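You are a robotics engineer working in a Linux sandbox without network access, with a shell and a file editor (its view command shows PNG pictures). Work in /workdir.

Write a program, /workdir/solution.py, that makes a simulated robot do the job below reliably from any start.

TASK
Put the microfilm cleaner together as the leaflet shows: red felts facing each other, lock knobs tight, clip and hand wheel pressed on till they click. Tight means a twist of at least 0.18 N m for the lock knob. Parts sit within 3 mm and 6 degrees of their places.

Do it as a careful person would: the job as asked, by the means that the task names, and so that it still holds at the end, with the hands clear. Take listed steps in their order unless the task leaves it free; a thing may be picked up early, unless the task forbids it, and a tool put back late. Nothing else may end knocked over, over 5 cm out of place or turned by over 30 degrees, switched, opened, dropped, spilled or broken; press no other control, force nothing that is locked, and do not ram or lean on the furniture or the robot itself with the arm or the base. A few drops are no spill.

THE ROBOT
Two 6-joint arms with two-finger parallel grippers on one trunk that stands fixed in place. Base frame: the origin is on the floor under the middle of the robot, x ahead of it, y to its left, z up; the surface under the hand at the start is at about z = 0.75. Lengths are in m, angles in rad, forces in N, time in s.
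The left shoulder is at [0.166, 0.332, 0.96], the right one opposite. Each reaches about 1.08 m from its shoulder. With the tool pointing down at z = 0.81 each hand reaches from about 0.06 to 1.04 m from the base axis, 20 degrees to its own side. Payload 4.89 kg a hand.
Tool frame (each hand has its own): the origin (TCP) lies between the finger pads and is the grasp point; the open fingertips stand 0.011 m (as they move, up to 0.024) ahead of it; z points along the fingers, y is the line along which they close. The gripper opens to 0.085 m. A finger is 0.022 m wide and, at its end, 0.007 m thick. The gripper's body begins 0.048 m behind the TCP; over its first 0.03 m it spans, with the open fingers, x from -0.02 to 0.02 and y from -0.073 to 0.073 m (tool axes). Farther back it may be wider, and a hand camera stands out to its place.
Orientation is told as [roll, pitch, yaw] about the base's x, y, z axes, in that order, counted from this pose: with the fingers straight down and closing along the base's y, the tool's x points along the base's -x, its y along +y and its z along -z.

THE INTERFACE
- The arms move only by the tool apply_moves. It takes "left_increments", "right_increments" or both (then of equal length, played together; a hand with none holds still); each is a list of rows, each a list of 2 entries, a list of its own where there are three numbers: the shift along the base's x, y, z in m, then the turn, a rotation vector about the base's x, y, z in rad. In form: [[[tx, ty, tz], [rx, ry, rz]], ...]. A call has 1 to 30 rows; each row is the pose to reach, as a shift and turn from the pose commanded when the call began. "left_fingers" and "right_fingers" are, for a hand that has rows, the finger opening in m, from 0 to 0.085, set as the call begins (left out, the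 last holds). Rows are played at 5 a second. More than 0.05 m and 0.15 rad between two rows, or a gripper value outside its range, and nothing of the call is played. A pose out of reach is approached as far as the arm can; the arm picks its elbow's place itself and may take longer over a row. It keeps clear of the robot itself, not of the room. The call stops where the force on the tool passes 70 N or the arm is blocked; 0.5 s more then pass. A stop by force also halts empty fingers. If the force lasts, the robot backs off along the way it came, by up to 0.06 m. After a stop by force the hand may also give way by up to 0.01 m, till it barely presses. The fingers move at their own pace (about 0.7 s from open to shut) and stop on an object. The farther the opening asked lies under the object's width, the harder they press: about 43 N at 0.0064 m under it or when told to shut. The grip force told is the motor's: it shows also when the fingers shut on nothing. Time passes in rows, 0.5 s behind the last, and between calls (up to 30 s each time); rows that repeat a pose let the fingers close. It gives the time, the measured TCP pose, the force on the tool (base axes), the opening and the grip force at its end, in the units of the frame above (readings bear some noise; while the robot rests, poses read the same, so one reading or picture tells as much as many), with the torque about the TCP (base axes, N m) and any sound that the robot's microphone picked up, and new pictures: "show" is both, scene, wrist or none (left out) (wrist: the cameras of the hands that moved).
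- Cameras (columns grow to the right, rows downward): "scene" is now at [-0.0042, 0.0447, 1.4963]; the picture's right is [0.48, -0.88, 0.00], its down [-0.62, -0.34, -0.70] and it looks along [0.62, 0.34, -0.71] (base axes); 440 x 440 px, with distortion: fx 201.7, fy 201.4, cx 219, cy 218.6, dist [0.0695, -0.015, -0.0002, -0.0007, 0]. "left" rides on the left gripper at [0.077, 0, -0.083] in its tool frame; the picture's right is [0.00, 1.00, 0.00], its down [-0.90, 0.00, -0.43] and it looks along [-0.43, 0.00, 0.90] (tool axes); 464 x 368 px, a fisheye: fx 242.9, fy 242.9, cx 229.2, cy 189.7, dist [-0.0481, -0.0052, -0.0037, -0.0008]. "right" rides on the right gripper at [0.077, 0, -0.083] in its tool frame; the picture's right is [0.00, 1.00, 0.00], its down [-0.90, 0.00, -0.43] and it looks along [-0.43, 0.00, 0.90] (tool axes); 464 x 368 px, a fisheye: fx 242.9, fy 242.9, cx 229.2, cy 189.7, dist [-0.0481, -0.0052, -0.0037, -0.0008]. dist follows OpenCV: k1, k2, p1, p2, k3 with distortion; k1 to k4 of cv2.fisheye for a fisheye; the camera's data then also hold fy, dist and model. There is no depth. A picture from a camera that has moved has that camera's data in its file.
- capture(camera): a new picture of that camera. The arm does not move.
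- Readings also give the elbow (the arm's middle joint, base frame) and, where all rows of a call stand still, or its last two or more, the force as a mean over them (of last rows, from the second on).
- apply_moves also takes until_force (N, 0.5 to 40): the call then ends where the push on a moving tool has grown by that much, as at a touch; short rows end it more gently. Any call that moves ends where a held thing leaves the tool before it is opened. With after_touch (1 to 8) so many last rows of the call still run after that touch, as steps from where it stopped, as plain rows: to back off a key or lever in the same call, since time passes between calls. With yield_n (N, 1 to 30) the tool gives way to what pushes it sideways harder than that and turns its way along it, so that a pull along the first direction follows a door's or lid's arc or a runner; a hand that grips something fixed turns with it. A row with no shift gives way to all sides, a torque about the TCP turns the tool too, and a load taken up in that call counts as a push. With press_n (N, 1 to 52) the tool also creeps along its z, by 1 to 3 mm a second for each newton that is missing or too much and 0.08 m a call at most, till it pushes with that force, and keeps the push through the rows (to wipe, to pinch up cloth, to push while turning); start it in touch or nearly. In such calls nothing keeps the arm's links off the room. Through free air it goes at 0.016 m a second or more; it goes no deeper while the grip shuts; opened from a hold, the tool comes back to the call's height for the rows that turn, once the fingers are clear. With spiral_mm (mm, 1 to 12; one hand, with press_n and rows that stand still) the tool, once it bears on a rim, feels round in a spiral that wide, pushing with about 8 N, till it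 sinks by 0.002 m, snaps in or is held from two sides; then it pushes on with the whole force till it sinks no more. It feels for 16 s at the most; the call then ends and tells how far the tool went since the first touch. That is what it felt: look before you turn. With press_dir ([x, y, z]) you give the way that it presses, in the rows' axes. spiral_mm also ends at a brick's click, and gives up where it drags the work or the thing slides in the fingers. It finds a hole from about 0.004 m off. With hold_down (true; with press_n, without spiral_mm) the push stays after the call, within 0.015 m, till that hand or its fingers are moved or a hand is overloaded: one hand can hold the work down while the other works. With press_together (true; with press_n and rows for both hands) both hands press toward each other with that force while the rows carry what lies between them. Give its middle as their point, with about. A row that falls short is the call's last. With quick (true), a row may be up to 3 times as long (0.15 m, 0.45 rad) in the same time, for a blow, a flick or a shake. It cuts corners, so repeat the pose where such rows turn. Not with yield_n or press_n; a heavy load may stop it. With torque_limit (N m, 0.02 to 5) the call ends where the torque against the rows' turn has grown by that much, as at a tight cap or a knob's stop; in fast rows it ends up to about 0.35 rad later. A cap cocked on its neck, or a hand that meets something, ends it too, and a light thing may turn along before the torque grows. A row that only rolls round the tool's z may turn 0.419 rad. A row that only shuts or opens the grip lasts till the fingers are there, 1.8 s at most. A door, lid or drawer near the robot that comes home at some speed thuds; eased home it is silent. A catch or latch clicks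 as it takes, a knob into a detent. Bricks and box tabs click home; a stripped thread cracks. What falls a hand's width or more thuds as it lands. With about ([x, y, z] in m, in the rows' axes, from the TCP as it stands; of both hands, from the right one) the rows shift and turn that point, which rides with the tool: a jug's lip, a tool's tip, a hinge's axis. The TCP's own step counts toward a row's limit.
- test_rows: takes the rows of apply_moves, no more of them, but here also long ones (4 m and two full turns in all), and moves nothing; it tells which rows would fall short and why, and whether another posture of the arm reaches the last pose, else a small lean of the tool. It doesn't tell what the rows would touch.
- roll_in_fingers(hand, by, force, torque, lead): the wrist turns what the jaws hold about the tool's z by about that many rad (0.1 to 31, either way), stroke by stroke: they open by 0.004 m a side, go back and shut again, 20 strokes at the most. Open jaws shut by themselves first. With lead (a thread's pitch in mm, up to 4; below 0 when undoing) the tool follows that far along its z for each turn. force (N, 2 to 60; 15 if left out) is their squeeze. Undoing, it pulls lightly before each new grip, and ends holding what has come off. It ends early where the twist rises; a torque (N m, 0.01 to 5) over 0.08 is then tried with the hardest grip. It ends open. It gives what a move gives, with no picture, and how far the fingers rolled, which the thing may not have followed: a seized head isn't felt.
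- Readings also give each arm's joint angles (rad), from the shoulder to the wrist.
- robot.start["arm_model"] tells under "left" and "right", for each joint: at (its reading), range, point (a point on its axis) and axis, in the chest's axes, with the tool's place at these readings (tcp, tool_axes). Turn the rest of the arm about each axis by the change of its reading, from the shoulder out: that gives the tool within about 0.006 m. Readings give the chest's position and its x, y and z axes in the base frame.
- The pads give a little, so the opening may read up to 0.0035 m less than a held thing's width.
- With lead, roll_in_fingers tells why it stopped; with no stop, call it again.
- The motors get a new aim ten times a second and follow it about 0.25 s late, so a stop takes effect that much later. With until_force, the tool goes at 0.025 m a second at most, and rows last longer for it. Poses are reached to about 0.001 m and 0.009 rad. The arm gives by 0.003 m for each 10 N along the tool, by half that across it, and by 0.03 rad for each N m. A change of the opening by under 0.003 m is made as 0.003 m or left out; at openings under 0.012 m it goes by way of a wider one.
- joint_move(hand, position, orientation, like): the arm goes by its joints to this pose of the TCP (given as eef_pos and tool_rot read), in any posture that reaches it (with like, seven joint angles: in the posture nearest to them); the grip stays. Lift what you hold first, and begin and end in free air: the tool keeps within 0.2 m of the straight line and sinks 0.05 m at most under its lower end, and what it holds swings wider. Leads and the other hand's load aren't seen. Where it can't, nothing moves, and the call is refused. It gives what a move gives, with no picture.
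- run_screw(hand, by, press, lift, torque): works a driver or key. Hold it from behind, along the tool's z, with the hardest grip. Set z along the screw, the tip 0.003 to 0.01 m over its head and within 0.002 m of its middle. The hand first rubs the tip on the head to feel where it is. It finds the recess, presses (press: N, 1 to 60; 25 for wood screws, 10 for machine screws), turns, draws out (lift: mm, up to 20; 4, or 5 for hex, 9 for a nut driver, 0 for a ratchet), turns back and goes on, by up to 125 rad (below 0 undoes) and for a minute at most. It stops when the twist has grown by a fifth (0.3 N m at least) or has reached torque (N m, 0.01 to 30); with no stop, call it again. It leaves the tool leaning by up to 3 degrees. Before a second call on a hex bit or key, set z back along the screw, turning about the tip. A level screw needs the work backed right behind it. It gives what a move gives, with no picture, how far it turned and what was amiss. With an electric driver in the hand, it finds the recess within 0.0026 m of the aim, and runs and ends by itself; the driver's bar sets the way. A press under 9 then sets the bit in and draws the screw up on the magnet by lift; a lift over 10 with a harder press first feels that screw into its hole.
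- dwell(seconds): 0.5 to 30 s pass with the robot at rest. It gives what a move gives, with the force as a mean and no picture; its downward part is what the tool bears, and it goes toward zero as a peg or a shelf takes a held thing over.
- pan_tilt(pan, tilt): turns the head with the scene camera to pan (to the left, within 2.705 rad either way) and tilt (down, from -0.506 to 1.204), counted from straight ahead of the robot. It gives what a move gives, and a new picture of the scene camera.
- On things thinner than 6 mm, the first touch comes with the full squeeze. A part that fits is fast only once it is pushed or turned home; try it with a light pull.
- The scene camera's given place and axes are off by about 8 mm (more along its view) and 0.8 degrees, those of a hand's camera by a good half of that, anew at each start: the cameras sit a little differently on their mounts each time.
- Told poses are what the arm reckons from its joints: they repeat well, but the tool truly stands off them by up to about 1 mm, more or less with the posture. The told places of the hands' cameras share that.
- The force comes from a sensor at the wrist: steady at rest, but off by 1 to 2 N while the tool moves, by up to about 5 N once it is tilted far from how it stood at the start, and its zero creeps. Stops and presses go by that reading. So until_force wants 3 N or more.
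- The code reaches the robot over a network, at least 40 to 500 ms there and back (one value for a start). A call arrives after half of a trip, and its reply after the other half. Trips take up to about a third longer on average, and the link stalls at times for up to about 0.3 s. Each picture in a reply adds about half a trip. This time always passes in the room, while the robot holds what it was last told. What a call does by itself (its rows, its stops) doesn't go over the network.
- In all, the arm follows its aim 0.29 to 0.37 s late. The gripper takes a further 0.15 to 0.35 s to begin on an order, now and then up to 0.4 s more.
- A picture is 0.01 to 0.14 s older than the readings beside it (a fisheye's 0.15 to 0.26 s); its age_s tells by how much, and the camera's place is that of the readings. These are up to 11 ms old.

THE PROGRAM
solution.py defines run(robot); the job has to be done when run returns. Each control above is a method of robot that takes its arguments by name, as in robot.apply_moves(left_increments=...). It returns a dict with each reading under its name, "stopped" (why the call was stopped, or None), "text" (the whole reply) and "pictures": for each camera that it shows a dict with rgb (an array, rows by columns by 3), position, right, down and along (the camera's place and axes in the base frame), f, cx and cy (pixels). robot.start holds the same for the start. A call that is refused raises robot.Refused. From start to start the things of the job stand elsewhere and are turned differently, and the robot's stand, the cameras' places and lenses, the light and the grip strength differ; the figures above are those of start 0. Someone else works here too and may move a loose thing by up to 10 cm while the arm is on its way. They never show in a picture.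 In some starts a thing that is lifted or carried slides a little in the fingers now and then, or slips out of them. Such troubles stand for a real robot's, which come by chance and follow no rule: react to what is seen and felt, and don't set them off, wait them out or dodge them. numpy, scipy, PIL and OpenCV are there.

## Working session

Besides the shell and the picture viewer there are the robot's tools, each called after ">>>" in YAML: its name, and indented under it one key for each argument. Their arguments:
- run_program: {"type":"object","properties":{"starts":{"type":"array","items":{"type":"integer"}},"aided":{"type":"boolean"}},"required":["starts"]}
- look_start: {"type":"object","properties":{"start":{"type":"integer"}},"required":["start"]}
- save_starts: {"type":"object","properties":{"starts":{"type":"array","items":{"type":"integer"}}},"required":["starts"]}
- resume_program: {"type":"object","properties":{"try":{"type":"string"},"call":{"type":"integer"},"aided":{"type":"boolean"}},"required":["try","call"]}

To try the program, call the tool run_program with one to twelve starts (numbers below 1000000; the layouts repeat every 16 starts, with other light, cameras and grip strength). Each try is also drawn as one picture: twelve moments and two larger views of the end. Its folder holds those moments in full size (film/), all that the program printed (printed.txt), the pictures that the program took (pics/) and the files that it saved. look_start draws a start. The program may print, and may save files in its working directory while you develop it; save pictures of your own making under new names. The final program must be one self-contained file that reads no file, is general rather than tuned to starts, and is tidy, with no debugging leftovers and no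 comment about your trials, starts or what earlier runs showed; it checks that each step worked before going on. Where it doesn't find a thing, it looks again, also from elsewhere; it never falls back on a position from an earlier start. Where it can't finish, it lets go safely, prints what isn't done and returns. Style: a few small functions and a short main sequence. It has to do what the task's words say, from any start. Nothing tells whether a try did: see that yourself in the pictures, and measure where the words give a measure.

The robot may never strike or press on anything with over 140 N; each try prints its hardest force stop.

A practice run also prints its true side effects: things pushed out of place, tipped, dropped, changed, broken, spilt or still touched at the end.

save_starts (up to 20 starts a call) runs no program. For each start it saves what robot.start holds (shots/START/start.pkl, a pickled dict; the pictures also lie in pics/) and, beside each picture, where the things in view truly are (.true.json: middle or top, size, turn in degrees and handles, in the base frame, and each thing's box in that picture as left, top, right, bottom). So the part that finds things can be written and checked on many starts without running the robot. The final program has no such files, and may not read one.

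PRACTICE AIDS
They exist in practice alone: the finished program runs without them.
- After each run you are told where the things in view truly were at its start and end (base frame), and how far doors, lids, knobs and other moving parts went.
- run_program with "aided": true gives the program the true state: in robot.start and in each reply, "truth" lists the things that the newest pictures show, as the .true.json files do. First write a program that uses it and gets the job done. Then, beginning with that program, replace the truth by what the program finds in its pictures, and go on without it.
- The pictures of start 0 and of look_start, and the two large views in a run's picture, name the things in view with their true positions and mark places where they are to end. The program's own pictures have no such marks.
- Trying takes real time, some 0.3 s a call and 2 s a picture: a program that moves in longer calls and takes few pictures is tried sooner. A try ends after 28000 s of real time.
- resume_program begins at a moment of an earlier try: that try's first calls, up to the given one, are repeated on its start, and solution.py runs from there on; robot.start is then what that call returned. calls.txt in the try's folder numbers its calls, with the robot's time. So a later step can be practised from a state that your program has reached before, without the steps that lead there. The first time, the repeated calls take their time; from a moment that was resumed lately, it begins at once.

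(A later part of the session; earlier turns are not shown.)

```bash
cd /workdir && cat src/d_deck.py src/e_fit.py src/f_find.py
```

```text
# ---------------------------------------------------------------- finding the deck

def spot_deck(view):
    """The deck's rough pose (up to a half turn) from its teal top, and how well it shows."""
    cell = 0.005
    spots = grid(0.1 + cell * np.arange(220), -0.6 + cell * np.arange(360), [TABLE_Z + DECK_HEIGHT])
    r, g, b = sample(blur(view.balanced, 1), view.project(spots)).T
    teal = (g + b - 2 * r) / (r + g + b + 30)
    vote = (np.clip(teal / 0.08, -1, 1) * (r + g + b > 90)).astype(np.float32).reshape(220, 360)
    offsets = grid(*[np.arange(-44, 45) * cell] * 2).reshape(89, 89, 3)
    best = (0, None)
    for yaw in np.radians(np.arange(-90, 90, 3)):
        edge = distance(DECK[:1], apply(pose(z=-0.015, yaw=-yaw), offsets))
        kernel = ((edge < 0) - 1.0 * ((edge >= 0) & (edge < 0.025))) / (edge < 0).sum()
        score = cv2.filter2D(vote, -1, kernel.astype(np.float32), borderType=cv2.BORDER_CONSTANT)
        if score.max() > best[0]:
            best = score.max(), pose(*spots[score.argmax()], yaw)
    return best


def path_points():
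    """Points along the film path that is printed on the deck, with its direction there."""
    points, along = [], []
    for a, b in zip(FILM_PATH, FILM_PATH[1:]):
        length = np.linalg.norm(b - a)
        for s in np.arange(3 * MM, length - 2 * MM, 3 * MM):
            points.append([*a + (b - a) * s / length, 0])
            along.append([*(b - a) / length, 0])
    return np.array(points), np.array(along)


def best_match(view, image, points, weights, poses, reach, step):
    """The score and the pose, shifted on a level grid, at which the points gather most from the image."""
    shifts = grid(*[np.arange(-reach, reach + step / 2, step)] * 2)[:, None]
    scores = np.array([sample(image, view.project(apply(T, points) + shifts)) @ weights for T in poses])
    i, j = np.unravel_index(scores.argmax(), scores.shape)
    return scores[i, j], pose(*shifts[j, 0]) @ poses[i]


def path_match(view, poses):
    """The deck pose near one of these at which the printed path lies on thin bright lines."""
    lines = cv2.morphologyEx(blur(view.rgb[..., 0], 0.7), cv2.MORPH_TOPHAT, np.ones((5, 5)))
    points = path_points()[0][::2]
    return best_match(view, lines.clip(0, 25), points, np.ones(len(points)), poses, 20 * MM, MM)[1]


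def profiles(view, image, points, along, reach):
    """Picture values across a line at its points: pixels, normals, offsets and the values."""
    pixels = view.project(points)
    tangent = unit(view.project(points + 0.1 * MM * along) - pixels)
    normal = tangent[:, ::-1] * [1, -1]
    offsets = np.arange(-reach, reach + 0.1, 0.25)
    spots = (pixels[:, None, None] + normal[:, None, None] * offsets[:, None, None]
             + tangent[:, None, None] * np.array([[-1], [0], [1]]))
    return pixels, normal, offsets, sample(image, spots).mean(2)


def peaks(response, offsets):
    """Place and height of each row's highest peak; the height is zero if it lies at an end."""
    at = response.argmax(1)
    i = at.clip(1, len(offsets) - 2)
    a, b, c = (response[np.arange(len(i)), i + k] for k in (-1, 0, 1))
    return offsets[i] + 0.125 * ((c - a) / (2 * b - a - c + 1e-9)).clip(-1, 1), b * (at == i)


def path_marks(view, deck, reach):
    """Where the printed path shows in the picture: points of the deck, their pixels and normals."""
    points, along = path_points()
    pixels, normal, offsets, values = profiles(view, view.rgb[..., 0], apply(deck, points),
                                               along @ deck[:3, :3].T, reach + 2.5)
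    values = gaussian_filter1d(values, 2.5, axis=1)
    left, middle, right = values[:, :-20], values[:, 10:-10], values[:, 20:]
    shift, height = peaks(middle - (left + right) / 2, offsets[10:-10])
    good = (height > 6) & ((middle - np.maximum(left, right)).max(1) > 0.7 * height)
    return points[good], (pixels + normal * shift[:, None])[good], normal[good]


def calibrate(views, deck):
    """Fits the camera's mount and the deck's pose to the printed path in all views."""
    guesses = [path_match(view, [deck]) for view in views]
    x = np.zeros(10)

    def misses(x):
        T = deck @ pose(*x[6:])
        return np.concatenate([((view.remount(x[:6]).project(apply(T, points)) - pixels) * normal).sum(1)
                               for view, (points, pixels, normal) in zip(views, marks)] + [x[:6] * 20, x[8:9] * 2000])

    for reach in (4, 3, 2, 1.5):
        marks = [path_marks(view, T, reach) for view, T in zip(views, guesses)]
        x = least_squares(misses, x, loss='soft_l1', f_scale=0.15, x_scale=MM).x
        left = np.abs(misses(x))
        guesses = [deck @ pose(*x[6:])] * len(views)
    return x[:6], guesses[0], (left < 0.4).sum() / (len(views) * len(path_points()[0]))


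def find_leaflet(view, deck):
    """The pose of the leaflet's sloping face, from its bright outline."""
    foot, side = np.linspace(-0.2, 0.2, 21), np.linspace(0.01, 0.15, 10)
    border = np.vstack([grid([0], foot), grid(side, [-0.21]), grid(side, [0.21])])
    inward = np.repeat([(1, 0, 0), (0, 1, 0), (0, -1, 0)], [len(foot), len(side), len(side)], 0)
    weights, T = np.repeat([1, -1], len(border)), deck @ pose(0.13, 0, -DECK_HEIGHT) @ LEAFLET_SLOPE
    for reach, step, turn in ((0.08, 5 * MM, 0.03), (0.005, MM, 0.006)):
        points = np.vstack([border + inward * (step + MM), border - inward * (step + MM)])
        poses = [turned(T, T, k * turn) for k in range(-5, 6)]
        T = best_match(view, np.log(view.rgb[..., 1] + 20), points, weights, poses, reach, step)[1]
    return T


def find_divider(views, deck):
    """The pose of the wall behind the deck, from where the brown table top ends."""
    depths = np.arange(0.3, 0.6, 2 * MM)
    spots = apply(deck, grid(depths, np.r_[-0.55:-0.26:0.01, 0.26:0.55:0.01], [-DECK_HEIGHT]))
    drop = 0
    for view in views:
        r, g, _ = sample(view.balanced, view.project(spots)).T
        brown = np.where(view.blocked(spots), np.nan, np.clip((r - g) / (r + g + 20), 0, 0.15)).reshape(len(depths), -1)
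        drop = drop + np.nansum(brown[:-4] - brown[4:], 1)
    return deck @ pose(depths[np.argmax(drop) + 2])


# ---------------------------------------------------------------- measuring a part

def edge_points(view, kind, T):
    """Points on the edges that a part at T shows the camera, and their directions, in its own frame."""
    eye, up = apply(inverse(T), view.place), np.array([0, 0, 1.0])
    points, along = [], []
    for s, end in product(kind.solids + kind.holes, (-1, 1)):
        p, normal = rim(s, s.centre[2] + end * s.half[2], 48 if s.half[0] > 0.01 else 20)
        side, cap = ((eye - p) * normal).sum(1) > 0, end * (eye[2] - p[:, 2]) > 0
        shown = cap if s.colour is None or s.half[2] < 0.6 * MM else (side != cap) | (cap & (s.half[2] > 4 * MM))
        points.append(p[shown])
        along.append(np.cross(up, normal[shown]))
    for s in kind.solids:
        x, y = (eye - s.centre)[:2]
        if s.round:
            a = np.arctan2(y, x) + np.array([-1, 1]) * np.arccos(min(1, s.half[0] / np.hypot(x, y)))
            corners = np.c_[np.cos(a), np.sin(a)][:2 * (np.hypot(x, y) > 2 * s.half[0])]
        else:
            corners = [c for c in product((-1, 1), repeat=2) if np.any(np.multiply(c, (x, y)) > s.half[:2])]
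        for corner, z in product(corners, np.linspace(-0.7, 0.7, int(s.half[2] / (3 * MM)))):
            points.append([s.centre + s.half * [*corner, z]])
            along.append([up])
    points, along = np.vstack(points), np.vstack(along)
    sight = points + np.arange(1, 60, 2)[:, None, None] * MM * unit(eye - points)
    seen = (distance(kind.solids, sight).min(0) > -0.3 * MM) & ~view.blocked(apply(T, points))
    return points[seen], along[seen]


def edge_marks(view, kind, T, reach):
    """The picture's edges next to the part's: points of the part, their pixels, normals and weights."""
    points, along = edge_points(view, kind, T)
    pixels, normal, offsets, values = profiles(view, view.rgb, apply(T, points), along @ T[:3, :3].T, reach + 2)
    slope = np.linalg.norm(gaussian_filter1d(values, 2.5, axis=1, order=1), axis=2)[:, 4:-4]
    slope *= 2 / np.sqrt(values.mean((1, 2)) + 10)[:, None]
    shift, height = peaks(slope / (1 + (offsets[4:-4] / (2 * reach + 2)) ** 2), offsets[4:-4])
    return points, pixels + normal * shift[:, None], normal, np.clip(height / 0.6 - 0.4, 0, 1)


def fit(part, views, spread, axes=np.eye(4), reaches=(4, 4, 2.5, 2.5, 1.5, 1.5)):
    """The part's pose that best lays its edges on the pictures', and the share of them that match.

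    spread says how far it may be off in x, y, z, yaw, pitch and roll, counted in the given axes.
    """
    pivot = axes.copy()
    pivot[:3, 3] = part.middle()
    local, x = inverse(pivot) @ part.T, np.zeros(6)

    def placed(x):
        return pivot @ pose(*x * spread) @ local

    def misses(x):
        T = placed(x)
        return np.concatenate([((view.project(apply(T, points)) - pixels) * normal).sum(1)
                               for view, (points, pixels, normal, _) in zip(views, marks)])

    for reach in reaches:
        marks = [edge_marks(view, part.kind, placed(x), reach) for view in views]
        weight = np.concatenate([m[3] for m in marks])
        if len(weight) < 10:
            return part.T, 0.0
        miss, change = misses(x), np.zeros(6)
        slopes = np.stack([misses(x + d) - miss for d in np.eye(6) * 0.01], 1) / 0.01
        for _ in range(4):
            w = weight / (1 + ((miss + slopes @ change) / (0.35 * reach)) ** 2)
            change = -np.linalg.solve(slopes.T * w @ slopes + np.eye(6), slopes.T @ (w * miss) + x)
        x = x + change
    return placed(x), float(np.mean((np.abs(misses(x)) < 1) & (weight > 0.2)))


ON_TABLE = np.array([0.01, 0.01, 0.0003, 0.3, 0, 0])
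FREE = np.array([0.01, 0.01, 0.01, 0.3, 0.3, 0.3])
ON_PIN = np.array([0.01, 0.01, 0.003, 0.3, 0, 0])
IN_HAND = np.array([0.0007, 0.0005, 0.001, 0.005, 0.015, 0.005])


# ---------------------------------------------------------------- finding parts

# each material in shade and in light, and how far its tint may stray from that line
COLOURS = {
    'table': ((52, 37, 31), (112, 90, 80), 0.035), 'deck': ((70, 92, 86), (150, 172, 164), 0.04),
    'grey': ((66, 63, 57), (245, 244, 239), 0.057), 'dark': ((26, 24, 24), (24, 9, 5), 0.12),
    'yellow': ((123, 92, 16), (245, 237, 155), 0.08), 'brass': ((105, 89, 57), (240, 230, 185), 0.055),
    'orange': ((150, 80, 30), (252, 195, 129), 0.09), 'red': ((90, 12, 10), (201, 140, 138), 0.09),
    'blue': ((8, 32, 80), (135, 182, 237), 0.14),
}
LARGEST_FIRST = ['film platter', 'hand wheel', 'empty core', 'pad clip', 'dust roller', 'lock knob', 'film roll',
                 'felt pad block', 'guide roller']


def tint(rgb):
    return np.log(np.float32(rgb) + 8) @ np.float32([[1, 0, 0.067], [-1, 1, 0.067], [0, -1, 0.067]])


@lru_cache(8)
def colour_votes(view):
    """For each material and pixel, from -1 (it is another) to 1 (it is this one)."""
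    tints, costs = tint(blur(view.balanced, 0.7)), []
    for shade, light, width in COLOURS.values():
        offset, line = tints - tint(shade), tint(light) - tint(shade)
        offset -= (offset @ line / (line @ line)).clip(0, 1)[..., None] * line
        costs.append(1.25 * np.log1p((offset ** 2).sum(-1) / width ** 2) + np.log(width))
    best, second = np.sort(costs, 0)[:2]
    floors = np.array([-0.1 if name == 'dark' else -1 for name in COLOURS])[:, None, None]
    return (np.where(costs == best, second, best) - costs).clip(floors, 1).astype(np.float32) * view.clear


def table_top(bench, view, deck=DECK):
    """One at the pixels that show the table and what stands on it, but for the leaflet and these solids of the deck."""
    mask, width = np.zeros_like(view.clear), (inverse(bench.deck) @ bench.divider)[0, 3] / MM + 400
    view.paint(mask, bench.divider, [box(width, 1360, -31, -30, x=-width / 2)], 1)
    view.paint(mask, bench.leaflet, [box(297, 420, -1, 0, x=148.5)])
    view.paint(mask, bench.leaflet @ inverse(LEAFLET_SLOPE), [box(220, 420, -1, 0, x=110)])
    view.paint(mask, bench.deck, deck)
    return mask


def look(bench):
    view = bench.hand.look()
    view.table = view.clear * table_top(bench, view)
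    return view


def evidence(bench, view, deck=DECK, known=()):
    """The view's colour votes, wiped off the table, on these solids of the deck and on known parts."""
    mask = table_top(bench, view, deck)
    for part in [*bench.fitted, *known]:
        view.paint(mask, part.T, part.kind.solids)
    return colour_votes(view) * cv2.erode(mask, np.ones((5, 5)))


@lru_cache(None)
def surface(name):
    """Points spread over a part's outside: their places, normals, areas and materials.

    What lies off its middle, and so tells which way it faces, counts threefold.
    """
    kind, rows = KINDS[name], []
    for s in kind.solids:
        (a, b, c), colour = s.half * (1.7 if s.centre[0] > 5 * MM else 1), list(COLOURS).index(s.colour)
        counts = np.clip(s.half / (2.5 * MM), [4, 4, 1], [10, 10, 5]).round()
        xs, ys, zs = ((np.arange(n) + 0.5) / n * 2 - 1 for n in counts)
        rows += [(s.centre + s.half * [x, y, end], [0, 0, end], 4 * a * b / len(xs) / len(ys), colour)
                 for x, y, end in product(xs, ys, (-1, 1)) if not s.round or np.hypot(x, y) < 0.97]
        rows += [(p, normal, (PI * a / 4 if s.round else abs(normal @ [b, a, 0])) * c / len(zs), colour)
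                 for z in zs for p, normal in zip(*rim(s, s.centre[2] + z * s.half[2], 16))]
    points, normals, areas, colours = (np.array(column) for column in zip(*rows))
    outside = (distance(kind.solids, points + normals * 0.3 * MM) > 0) & (distance(kind.holes, points) > 0.1 * MM)
    return points[outside], normals[outside], areas[outside], colours[outside]


def colour_areas(name, poses, views, votes):
    """For each pose and point of the part's outside, the area that shows: in its own colour, or negative if not."""
    points, normals, areas, colours = surface(name)
    axes = poses[:, :3, :3].transpose(0, 2, 1)
    points, normals, shown = points @ axes + poses[:, None, :3, 3], normals @ axes, 0
    for view, vote in zip(views, votes):
        facing = (normals * unit(view.place - points)).sum(-1).clip(0) * areas
        pixels = view.project(points).round().astype(int).clip(0, np.array(vote.shape[:0:-1]) - 1)
        shown = shown + facing * vote[colours, pixels[..., 1], pixels[..., 0]] / len(views)
    return shown


def colour_share(part, views):
    """From -1 to 1, how well the views show the part's colours; a small patch of another colour counts much."""
    votes = [colour_votes(view) for view in views]
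    seen = [np.broadcast_to(view.clear, vote.shape) for view, vote in zip(views, votes)]
    own, whole = (np.bincount(surface(part.name)[3], colour_areas(part.name, part.T[None], views, images)[0])
                  for images in (votes, seen))
    weights = whole ** 0.3
    return weights @ (own / (whole + 1e-9)) / (weights.sum() + 1e-9)


def hot_spots(bench, part, views, votes, heights):
    """The places where most of the part's colours show in all the views, the clearest first."""
    spots = apply(bench.deck, grid(np.arange(-0.4, 0.4, 0.006), np.arange(-0.68, 0.68, 0.006), heights - DECK_HEIGHT))
    spots = spots[unit(views[0].place - spots)[:, 2] > 0.65]
    colours, size = np.unique(surface(part.name)[3]), min(part.radius, 0.025)
    heat = np.mean([sample(blur(vote[colours].max(0).clip(0), 120 * size / (view.place[2] - TABLE_Z)),
                           view.project(spots)) for view, vote in zip(views, votes)], 0)
    for _ in range(5):
        if heat.max() > 0.15:
            spot = spots[heat.argmax()]
            heat[np.linalg.norm((spots - spot)[:, :2], axis=1) < part.radius + 0.02] = 0
            yield spot


def attitudes(kind, tumbled):
    """Ways in which a part may stand, or with tumbled also lie."""
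    spins = np.arange(0, 2 * PI / kind.symmetry, PI / 4) if kind.symmetry else [0]
    tips = np.arange(1, 4 if kind.reversible else 7) * PI / 6 if tumbled else []
    return np.array([pose(yaw=spin + turn) for spin in spins for turn in (0, PI / 8)]
                    + [pose(yaw=turn, pitch=tip) @ pose(yaw=spin)
                       for tip, spin, turn in product(tips, spins, np.arange(0, 2 * PI, PI / 6))])


def place_by_colour(part, spot, views, votes, tumbled):
    """The pose near the spot in which the part's colours fit best, and its score."""
    chance, to_foot = np.random.default_rng(0), pose(z=-part.height / 2)
    steps = np.linspace(-1, 1, 3 if tumbled else 5) * max(0.6 * part.radius, 0.012)
    poses = (pose(*(spot + grid(steps, steps)).T)[:, None] @ attitudes(part.kind, tumbled)).reshape(-1, 4, 4)
    spread = np.array([6 * MM, 6 * MM, 6 * MM * tumbled, 0.3, 0.25 * tumbled, 0.25 * tumbled])
    for scale in np.geomspace(1, 0.15, 10 if tumbled else 4):
        scores = np.concatenate([colour_areas(part.name, poses[i:i + 200] @ to_foot, views, votes).sum(1)
                                 for i in range(0, len(poses), 200)])
        order = np.argsort(-scores)[:40 if tumbled else 8]
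        best, nudges = poses[order], chance.normal(size=(12 * len(order), 6)) * spread * scale
        poses = np.vstack([best, pose(*nudges[:, :3].T) @ best.repeat(12, 0) @ pose(0, 0, 0, *nudges[:, 3:].T)])
    return best[0] @ to_foot, scores.max()


def place_by_edges(part, T, view):
    """The pose level with T and near it at which the part's edges lie on the picture's."""
    slope = np.hypot(*np.gradient(blur(np.sqrt(view.rgb + 10), 1), axis=(0, 1))).max(2)
    points = edge_points(view, part.kind, T)[0]
    return best_match(view, slope * view.clear, points, np.ones(len(points)), [T], min(part.radius, 0.03), 2 * MM)[1]


def in_sight(part, view):
    return view.blocked(apply(part.T, part.hull)).mean() < 0.25


def sightings(bench, name, views, votes, tumbled=False):
    """The parts of this name that the views show; the votes that a clear one accounts for are wiped."""
    model, whole = Part(name, np.eye(4)), surface(name)[2].sum()
    heights = np.arange(0.012, 0.08, 0.014) if tumbled else np.array([model.height / 2])
    for spot in hot_spots(bench, model, views, votes, heights):
        T, area = place_by_colour(model, spot, views, votes, tumbled)
        if area < whole * (0.012 if name == 'film roll' else 0.06):
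            continue
        starts = [S @ pose(yaw=turn) for S in (T, place_by_edges(model, T, views[0]))
                  for turn in ((0, 0.5, 1) if name == 'film platter' else (0,))]
        T, match = max((fit(Part(name, T), views, FREE if tumbled else ON_TABLE) for T in starts), key=lambda f: f[1])
        part = Part(name, T, match ** 4 * max(area, 0.1 * whole) / np.linalg.norm(views[0].place - T[:3, 3]) ** 3)
        part.views = list(views)
        for view, vote in zip(views, votes) if match > 0.62 else ():
            mask = np.ones_like(view.clear)
            view.paint(mask, T, part.kind.solids)
            vote *= cv2.erode(mask, np.ones((3, 3)))
        if match > 0.5 and any(in_sight(part, view) for view in views):
            yield part


def gone(part, view):
    return in_sight(part, view) and colour_share(part, [view]) < 0 and fit(part, [view], ON_TABLE)[1] < 0.4


def observe(bench, view):
    """Brings the list of loose parts up to date with the view; returns those that it shows afresh."""
    votes = [evidence(bench, view)]
    bench.loose = [part for part in bench.loose if not gone(part, view)]
    for name in LARGEST_FIRST:
        for part in sightings(bench, name, [view], votes):
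            rivals = [other for other in bench.loose if other.overlaps(part)]
            if all(other.score < part.score for other in rivals):
                bench.loose = [other for other in bench.loose if other not in rivals] + [part]
    return [part for part in bench.loose if view in part.views]


def unhidden(bench, part, view):
    """The view without the pixels at which the parts of other steps stand before this part."""
    view, reach = copy(view), np.linalg.norm(view.place - part.middle())
    view.clear = view.clear.copy()
    for other in bench.trail.values():
        if other.step is not part.step and np.linalg.norm(view.place - other.middle()) < reach - 0.005:
            view.paint(view.clear, other.T, other.kind.solids)
    return view


def find_in_place(bench, step, views):
    """The step's part if the views show it on its pin or in its slot, however it is turned there."""
    least = 0.33 if bench.hand.fast else 0.48       # a part that was felt to be fast need not show so well
    seat, best, top = bench.deck @ step.seat, None, 3 * least
    model = Part(step.name, seat, step=step)
    views = [unhidden(bench, model, view) for view in views if in_sight(model, view)]
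    heights, spread = ({0, step.rest}, ON_PIN) if len(views) > 1 else ({0}, ON_TABLE)
    yaws = np.arange(0, 2 * PI, PI / 12) if step.name == 'hand wheel' else [0]
    for z, yaw in product(heights, yaws) if views else ():
        T, match = fit(Part(step.name, seat @ pose(z=z, yaw=yaw)), views, spread)
        part = Part(step.name, T, step=step)
        score = 2 * match + colour_share(part, views)
        if match > least and score > top and apart(T, seat) < step.rest + 0.004:
            best, top, part.views = part, score, views
    return best


def settle(part, last):
    """Tidies the measured pose of a part that may have fallen; its top lies as before, or away from where it was."""
    T, lead = part.T, last.T[:2, 2] + (part.middle() - last.middle())[:2]
    if part.kind.reversible and (T[2, 2] if abs(T[2, 2]) > 0.5 else T[:2, 2] @ lead) < 0:
        T = part.flipped(T)
    if tilt_of(T) < 0.1:
        T = pose(*T[:3, 3], yaw_of(T))
    elif not part.kind.symmetry:
        T = T @ pose(yaw=np.arctan2(T[2, 1], T[2, 0]))
    for level in (TABLE_Z, TABLE_Z + DECK_HEIGHT):
        if apart(T, part.resting(T, level)) < 2.5 * MM:
            T = part.resting(T, level)
    part.T = T


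def still_there(part, views):
    """Whether several views show the part as it was last seen, or a knob there on its head; refines its pose."""
    starts = [part.T] + [part.flipped(part.T)] * (part.name == 'lock knob')
    T, match = max((fit(Part(part.name, T), views, ON_TABLE) for T in starts), key=lambda f: f[1])
    if match < 0.55 or match + colour_share(Part(part.name, T), views) < 0.9:
        return False
    part.T, part.views = T, list(views)
    return True


def observe_closely(bench, step, views):
    """The loose parts for the step that several views of a spot show, however they lie."""
    last = bench.trail.get(step.words)
    near = [part for part in bench.loose if part is not last and sum(in_sight(part, view) for view in views) > 1]
    sure, fresh = [part for part in near if still_there(part, views)], []
    votes = [evidence(bench, view, DECK[1:], sure) for view in views]
    for part in sorted(sightings(bench, step.name, views, votes, True), key=lambda part: -part.score):
        if all(np.linalg.norm(part.middle() - other.middle()) > 0.018 for other in sure + fresh):
            settle(part, last or part)
            fresh.append(part)
    kept = [part for part in bench.loose if part in sure or part is not last and not any(map(part.overlaps, fresh))]
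    bench.loose = kept + fresh
    return [part for part in sure + fresh if part.name == step.name]
```

```bash
cd /workdir && cat src/g_look.py src/h_take.py
```

```text
# ---------------------------------------------------------------- looking round

def camera_at(x, y, z, yaw=0.0, lean=0.0):
    return pose(x, y, z, yaw, -lean) @ pose(*-CAMERA)


def measure_deck(bench, deck):
    """Measures from all round where the deck stands and how the camera truly sits on the hand; tells if it could."""
    hand, views = bench.hand, []
    for place in [(-0.06, 0, 0.34), (-0.05, 0.11, 0.2), (-0.02, 0.17, 0.21, -1.5, 0.4), (-0.02, -0.02, 0.2, -1.5),
                  (-0.19, 0, 0.19, 0, 0.4), (-0.05, -0.11, 0.2), (-0.02, -0.17, 0.21, 1.5, 0.4), (-0.02, 0.02, 0.2, 1.5)]:
        hand.follow([deck @ camera_at(*place)], OPEN)
        views.append(hand.look().remount(np.zeros(6)))
        if len(views) == 1:
            deck = path_match(views[0], [deck @ pose(yaw=turn) for turn in np.radians(range(-4, 5))])
    hand.follow([deck @ camera_at(-0.1, 0, 0.33)])
    mount, deck, share = calibrate(views, deck)
    if share > 0.25:
        for part in bench.fitted:
            part.T = deck @ inverse(bench.deck) @ part.T
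        hand.mount, bench.deck, bench.leaflet = mount, deck, find_leaflet(views[0], deck)
    return share > 0.25


def find_deck(bench):
    hand = bench.hand
    for lookout in [hand.aim] + [camera_at(0.45, y, 1.2) for y in (0.4, 0.1, 0.7)]:
        hand.follow([lookout])
        score, deck = spot_deck(hand.look())
        if score > 0.2:
            hand.follow([deck @ camera_at(-0.06, 0, 0.34)])
            score, deck = spot_deck(hand.look())
        if score > 0.6 and measure_deck(bench, deck):
            bench.divider = bench.deck @ pose(0.45)
            return
    raise Trouble('the deck was not found')


def survey(bench):
    """Looks over the whole table."""
    views = []
    for x, y, lean in [(-0.02, -0.38, 0.2), (-0.18, -0.38, 0), (-0.2, 0, 0), (-0.18, 0.38, 0), (-0.02, 0.38, 0.2)]:
        bench.travel(bench.deck @ camera_at(x, y, 0.33, 0, lean), OPEN)
        views.append(look(bench))
    bench.divider = find_divider([views[0], views[-1]], bench.deck)
    for view in views:
        observe(bench, view)
    return views


def viewpoints(bench, spot):
    """Three free poses from which the hand looks at the spot: from straight above if it can, then wide apart."""
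    heading, poses = bench.hand.heading(pose(*spot)), []
    for lean, turn in product((0, 0.2, 0.4, 0.6, 0.8), (0, 0.6, -0.6, 1.3, -1.3)):
        heights = (pose(*spot[:2], TABLE_Z, heading + turn, -lean) @ pose(x=0.02, z=z) for z in (0.135, 0.19, 0.26))
        poses += list(islice((T for T in heights if bench.room([T], OPEN) > BERTH + 5 * MM), 1))
    rays, nearness = np.array([unit(apply(T, CAMERA) - spot) for T in poses]), np.zeros(len(poses))
    for _ in poses[:3]:
        i = np.argmin(nearness.clip(np.cos(0.6)))
        nearness = np.maximum(nearness, rays @ rays[i])
        yield poses[i]


def inspect(bench, step, spot):
    """The step's part next to the spot: at a glance if it stands there untouched, else from three sides."""
    def off(part, spot=spot):
        return np.linalg.norm((part.middle() - spot)[:2])

    views = []
    for part in bench.loose:
        if part.name == step.name and off(part) < 0.03:
            part.score = 0      # any fresh sighting replaces it
    for T in viewpoints(bench, spot):
        bench.travel(T, OPEN)
        views.append(look(bench))
        found = [part for part in observe(bench, views[-1]) if part.name == step.name and off(part) < 0.03]
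        if found and step.words not in bench.trail:
            return min(found, key=off)
    placed = find_in_place(bench, step, views)
    if placed:
        bench.loose = [part for part in bench.loose if off(part, placed.middle()) > 0.04] + [placed]
        return placed
    found = observe_closely(bench, step, views) if views else []
    return min((part for part in found if off(part) < 0.15), key=off, default=None)


def likely_spots(bench, step):
    """Where to look for a step's part: where it was left, where it was seen, wherever its colours show."""
    def known():
        parts = [part for part in bench.loose if part.name == step.name]
        return [part.middle() for part in sorted(parts, key=lambda part: apart(part.T, bench.deck @ step.seat))]

    if step.words in bench.trail:
        yield bench.trail[step.words].middle()
    yield from known()
    views = survey(bench)
    yield from known()
    needed = Counter(later.name for later in bench.steps_left() if later.name != step.name)
    seen = Counter(part.name for part in bench.loose)
    others = [part for part in bench.loose if seen[part.name] <= needed[part.name]]
    for view in views:
        votes = [evidence(bench, view, DECK[1:], others)]
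        yield from hot_spots(bench, Part(step.name, np.eye(4)), [view], votes, np.array([0.02]))


def locate(bench, step):
    """A freshly seen part for the step; after a mishap it may lie in any way."""
    visited = []
    for spot in likely_spots(bench, step):
        if all(np.linalg.norm((spot - other)[:2]) > 0.03 for other in visited):
            visited.append(spot)
            part = inspect(bench, step, spot)
            if part:
                part.step, bench.trail[step.words] = step, part
                return part
    raise Trouble('the part was not found')


# ---------------------------------------------------------------- taking and setting down

GAP = 0.018                 # by which the jaws are wider than a part as they come down round it
FIRM_HOLD = 140 * MM ** 2   # of a part between the pads


def jaw_width(part, grasp):
    body = part.kind.solids[0]
    return round(2 * body.half[0] if body.round else np.ptp(part.hull @ unit(grasp[:3, 1] * [1, 1, 0])), 4)


def held_area(part, grasp):
    """How much of the part's side lies between the pads."""
    body, along = part.kind.solids[0], unit(np.cross(grasp[:3, 1], [0, 0, 1]))
    width, steps = 0.004 if body.round else abs(along @ body.half), np.linspace(-0.9, 0.9, 10)
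    points = body.centre + grid(steps, steps)[:, :2] @ [width * along, [0, 0, body.half[2]]]
    x, _, z = apply(inverse(grasp), points).T
    between = (np.abs(x) < 0.01) & (z > 2 * MM - tip_depth(jaw_width(part, grasp))) & (z < 0.012)
    return between.mean() * 4 * width * body.half[2]


def grasps(part, upright):
    """Poses of the hand, in the part's frame, that hold it, each with what it costs in sureness."""
    body, tumbled = part.kind.solids[0], tilt_of(part.T) > 0.5
    yaws = np.arange(0, 2 * PI, PI / 6 if body.round else PI if upright or body.half[0] > 0.03 else PI / 2)
    leans = [0] if upright else np.arange(-12, 12) * PI / 12 if tumbled else np.arange(-4, 5) * 0.15
    cants = [0] if upright or tumbled or body.round else np.arange(-2, 3) * 0.15
    heights = [part.kind.grip_z - PAD] + [body.centre[2]] * int(tumbled)
    for yaw, lean, cant, z, back in product(yaws, leans, cants, heights, [0] if upright else np.arange(5) * 2.5 * MM):
        grasp = pose(body.centre[0] * abs(np.cos(yaw)), 0, z, yaw, -lean, cant) @ pose(z=PAD + back)
        if tilt_of(part.T @ grasp) < 1.1:
            balls, hold = hand_balls(jaw_width(part, grasp) + GAP), held_area(part, grasp) / FIRM_HOLD
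            if hold > 0.3 and (distance(part.kind.solids, apply(grasp, balls[:, :3])) - balls[:, 3]).min() > 0:
                thin_way = not body.round and abs(np.sin(yaw)) > 0.5
                yield grasp, 0.03 * max(0, 1 - hold) + 0.3 * back + 0.01 * abs(cant) + 0.006 * thin_way


def plan(bench, part, places, upright):
    """The grasp and the place that leave the hand most room; None where none is free."""
    def merit(T, openings):
        room = min(bench.room([T], openings[0], part), bench.room([T, raised(T, 0.02), raised(T, 0.06)], openings[1], part))
        return min(room, 0.012) - 0.0005 * abs(bench.hand.roll(T)) - 0.005 * tilt_of(T) ** 2 if room > 0 else -np.inf

    options, best = [], (-np.inf, None)
    for grasp, cost in grasps(part, upright):
        width = jaw_width(part, grasp)
        options.append((merit(part.T @ grasp, (width, width + GAP)) - cost, grasp, width))
    for taking, grasp, width in sorted(options, key=lambda option: -option[0]):
        for place in places if taking + 0.012 > best[0] else ():
            if tilt_of(place @ grasp) < 1.1:
                best = max(best, (taking + merit(place @ grasp, (width, width + 0.004)), (grasp, place)), key=lambda b: b[0])
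    return best[1]


def measure(part, view):
    """Refines the part's pose with a nearer view, if it is still there."""
    T, match = fit(part, [view], ON_TABLE)
    if match < 0.4 or apart(T, part.T) > 0.005:
        raise Trouble('the part is no longer where it was seen')
    part.views.append(view)
    stands = tilt_of(part.T) < 0.01 and part.T[2, 3] < TABLE_Z + 0.003
    part.T = fit(part, part.views, ON_TABLE if stands else FREE)[0]


def squared(part, grasp):
    """The grasp once the jaws have drawn the part into their middle and square to their pads."""
    across, pad = unit(grasp[:3, 1] * [1, 1, 0]), apply(grasp, [0, 0, -PAD])
    if not part.kind.solids[0].round:
        across = across.round()
    T = pose(*pad - across * (across @ pad))
    T[:3, :3] = Rotation.from_rotvec(np.cross(grasp[:3, 1], across)).as_matrix() @ grasp[:3, :3]
    return T @ pose(z=PAD)


def grip(bench, part, grasp):
    """Shuts the fingers on the part."""
    hand, part.width = bench.hand, jaw_width(part, grasp)
    hover = bench.above(part.T @ grasp, part.width + GAP)
    bench.travel(hover, part.width + GAP)
    measure(part, hand.look())
    hand.follow([raised(part.T @ grasp, hover[2, 3] - (part.T @ grasp)[2, 3])])
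    if hand.feel(part.T @ grasp) and apart(hand.aim, part.T @ grasp) > 0.003:
        raise Trouble('the fingers met something on their way down')
    measure(part, hand.look())
    part.grasp = squared(part, inverse(part.T) @ hand.measured())
    if abs(hand.grip(0) - part.width) > 0.0055:
        raise Trouble('the jaws did not shut on the part')


def check_hold(bench):
    if bench.hand.opening() < bench.load.width - 0.007:
        raise Trouble('the part slipped out of the fingers')


def lift(bench, part):
    hand, bench.load = bench.hand, part
    hand.fast = False
    stopped = hand.feel(bench.above(hand.aim, part.width), force=15)
    check_hold(bench)
    if stopped:
        raise Trouble('the part does not come free')


def check_load(bench):
    """Looks whether the carried part has slid down in the fingers, and allows for a small slide."""
    check_hold(bench)
    part, view = bench.load, bench.hand.look()
    part.T = view.hand @ inverse(part.grasp)
    fits = [fit(Part(part.name, raised(part.T, -slide * MM)), [view], IN_HAND, view.hand, (2.5, 2.5, 1.5, 1.5))
            for slide in (0, 2.5, 5, 7.5)]
    T, match = max(fits, key=lambda f: f[1])
    slide = part.T[2, 3] - T[2, 3] if match > fits[0][1] + 0.12 else 0
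    if match < (0.6 if slide > 2 * MM else 0.42) or slide > (1.5 if part.name == 'felt pad block' else 8) * MM:
        raise Trouble('the part has shifted in the fingers')
    part.grasp = raised(part.grasp, slide)


def let_go(bench, part):
    hand, bench.load = bench.hand, None
    opening = part.width + (0.012 if bench.room([hand.aim], part.width + 0.012, part) > 2 * MM else 0.004)
    hand.grip(opening)
    hand.follow([bench.above(hand.aim, opening)])


def free_spots(bench, part):
    """Places on the table with room all round: the nearest first, or for a fallen part the roomiest."""
    spots = apply(bench.deck, grid(np.arange(-0.25, 0.11, 0.03), np.arange(-0.45, 0.46, 0.03), [-DECK_HEIGHT]))
    room = bench.gaps(np.c_[spots + [0, 0, 0.02], np.full(len(spots), part.radius)], part)
    spans = np.linalg.norm((spots - bench.hand.base)[:, :2], axis=1)
    costs = np.linalg.norm(spots - part.T[:3, 3], axis=1) - 4 * room.clip(max=0.11) * (tilt_of(part.T) > 1)
    return [spots[i] for i in np.argsort(costs) if room[i] > 0.05 and 0.4 < spans[i] < 0.78]


def set_down(bench, place):
    hand, part = bench.hand, bench.load
    hand.feel(raised(place @ part.grasp, -0.006), force=4)
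    part.T = place
    let_go(bench, part)


def ferry_plan(bench, part, seat):
    """How to stand the part up on a free spot; failing that, to lay it on its side, or to move it as it lies."""
    hand, spots = bench.hand, free_spots(bench, part)[:24:8]
    lying = pose(yaw=PI - np.arctan2(*part.T[1::-1, 2])) @ pose(*-part.T[:3, 3]) @ part.T
    on_side = [pose(pitch=-PI / 2), pose(yaw=PI, pitch=PI / 2)] if tilt_of(part.T) > 2 else []
    for attitudes in [pose(yaw=hand.roll(seat))], on_side, [lying] if tilt_of(part.T) > 1 else []:
        places = [part.resting(pose(*spot, hand.heading(pose(*spot)) + turn) @ attitude)
                  for spot, turn, attitude in product(spots, (0, -0.9, 0.9, -1.8, 1.8), attitudes)]
        choice = plan(bench, part, places, upright=False) if places else None
        if choice:
            return choice
    return None


def ferry(bench, wanted):
    """Moves a part that the upright hand cannot take to where it can, or else a neighbour that hems it in."""
    neighbours = [part for part in bench.loose if apart(part.T, wanted.T) < 0.07 + part.radius]
    for part in sorted(neighbours, key=lambda part: apart(part.T, wanted.T)):
        choice = ferry_plan(bench, part, bench.deck @ wanted.step.seat)
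        if choice:
            grip(bench, part, choice[0])
            lift(bench, part)
            bench.travel(bench.above(choice[1] @ part.grasp, part.width))
            check_hold(bench)
            return set_down(bench, choice[1])
    raise Trouble('the part cannot be reached')


def put_by(bench):
    """Sets the carried part down on a free spot, the way up that it is."""
    part = bench.load
    for spot, turn in product(free_spots(bench, part), (0, 1, -1, 2, -2)):
        place = part.resting(pose(*spot, turn) @ pose(*-part.T[:3, 3]) @ part.T)
        T = raised(place @ part.grasp, 0.01)
        if abs(bench.hand.roll(T)) < 1.5 and bench.room([T], part.width + GAP) > BERTH:
            bench.travel(bench.above(T, part.width))
            return set_down(bench, place)


def free_hand(bench):
    """After a mishap: puts down what the fingers still hold and lifts the hand clear."""
    hand, part = bench.hand, bench.load
    if part:
        part.T = hand.measured() @ inverse(part.grasp)
        if hand.grip(0) < part.width - 0.007:
            part.T = part.resting(part.T)
        elif not hand.feel(bench.above(hand.aim, part.width), force=15):
            put_by(bench)
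        bench.load = None
    if hand.reply['left_grip_force'] > 3:
        hand.grip(hand.opening() + 0.008)
    hand.feel(raised(hand.aim, max(0.0, TABLE_Z + 0.13 - hand.aim[2, 3])), force=15)
```

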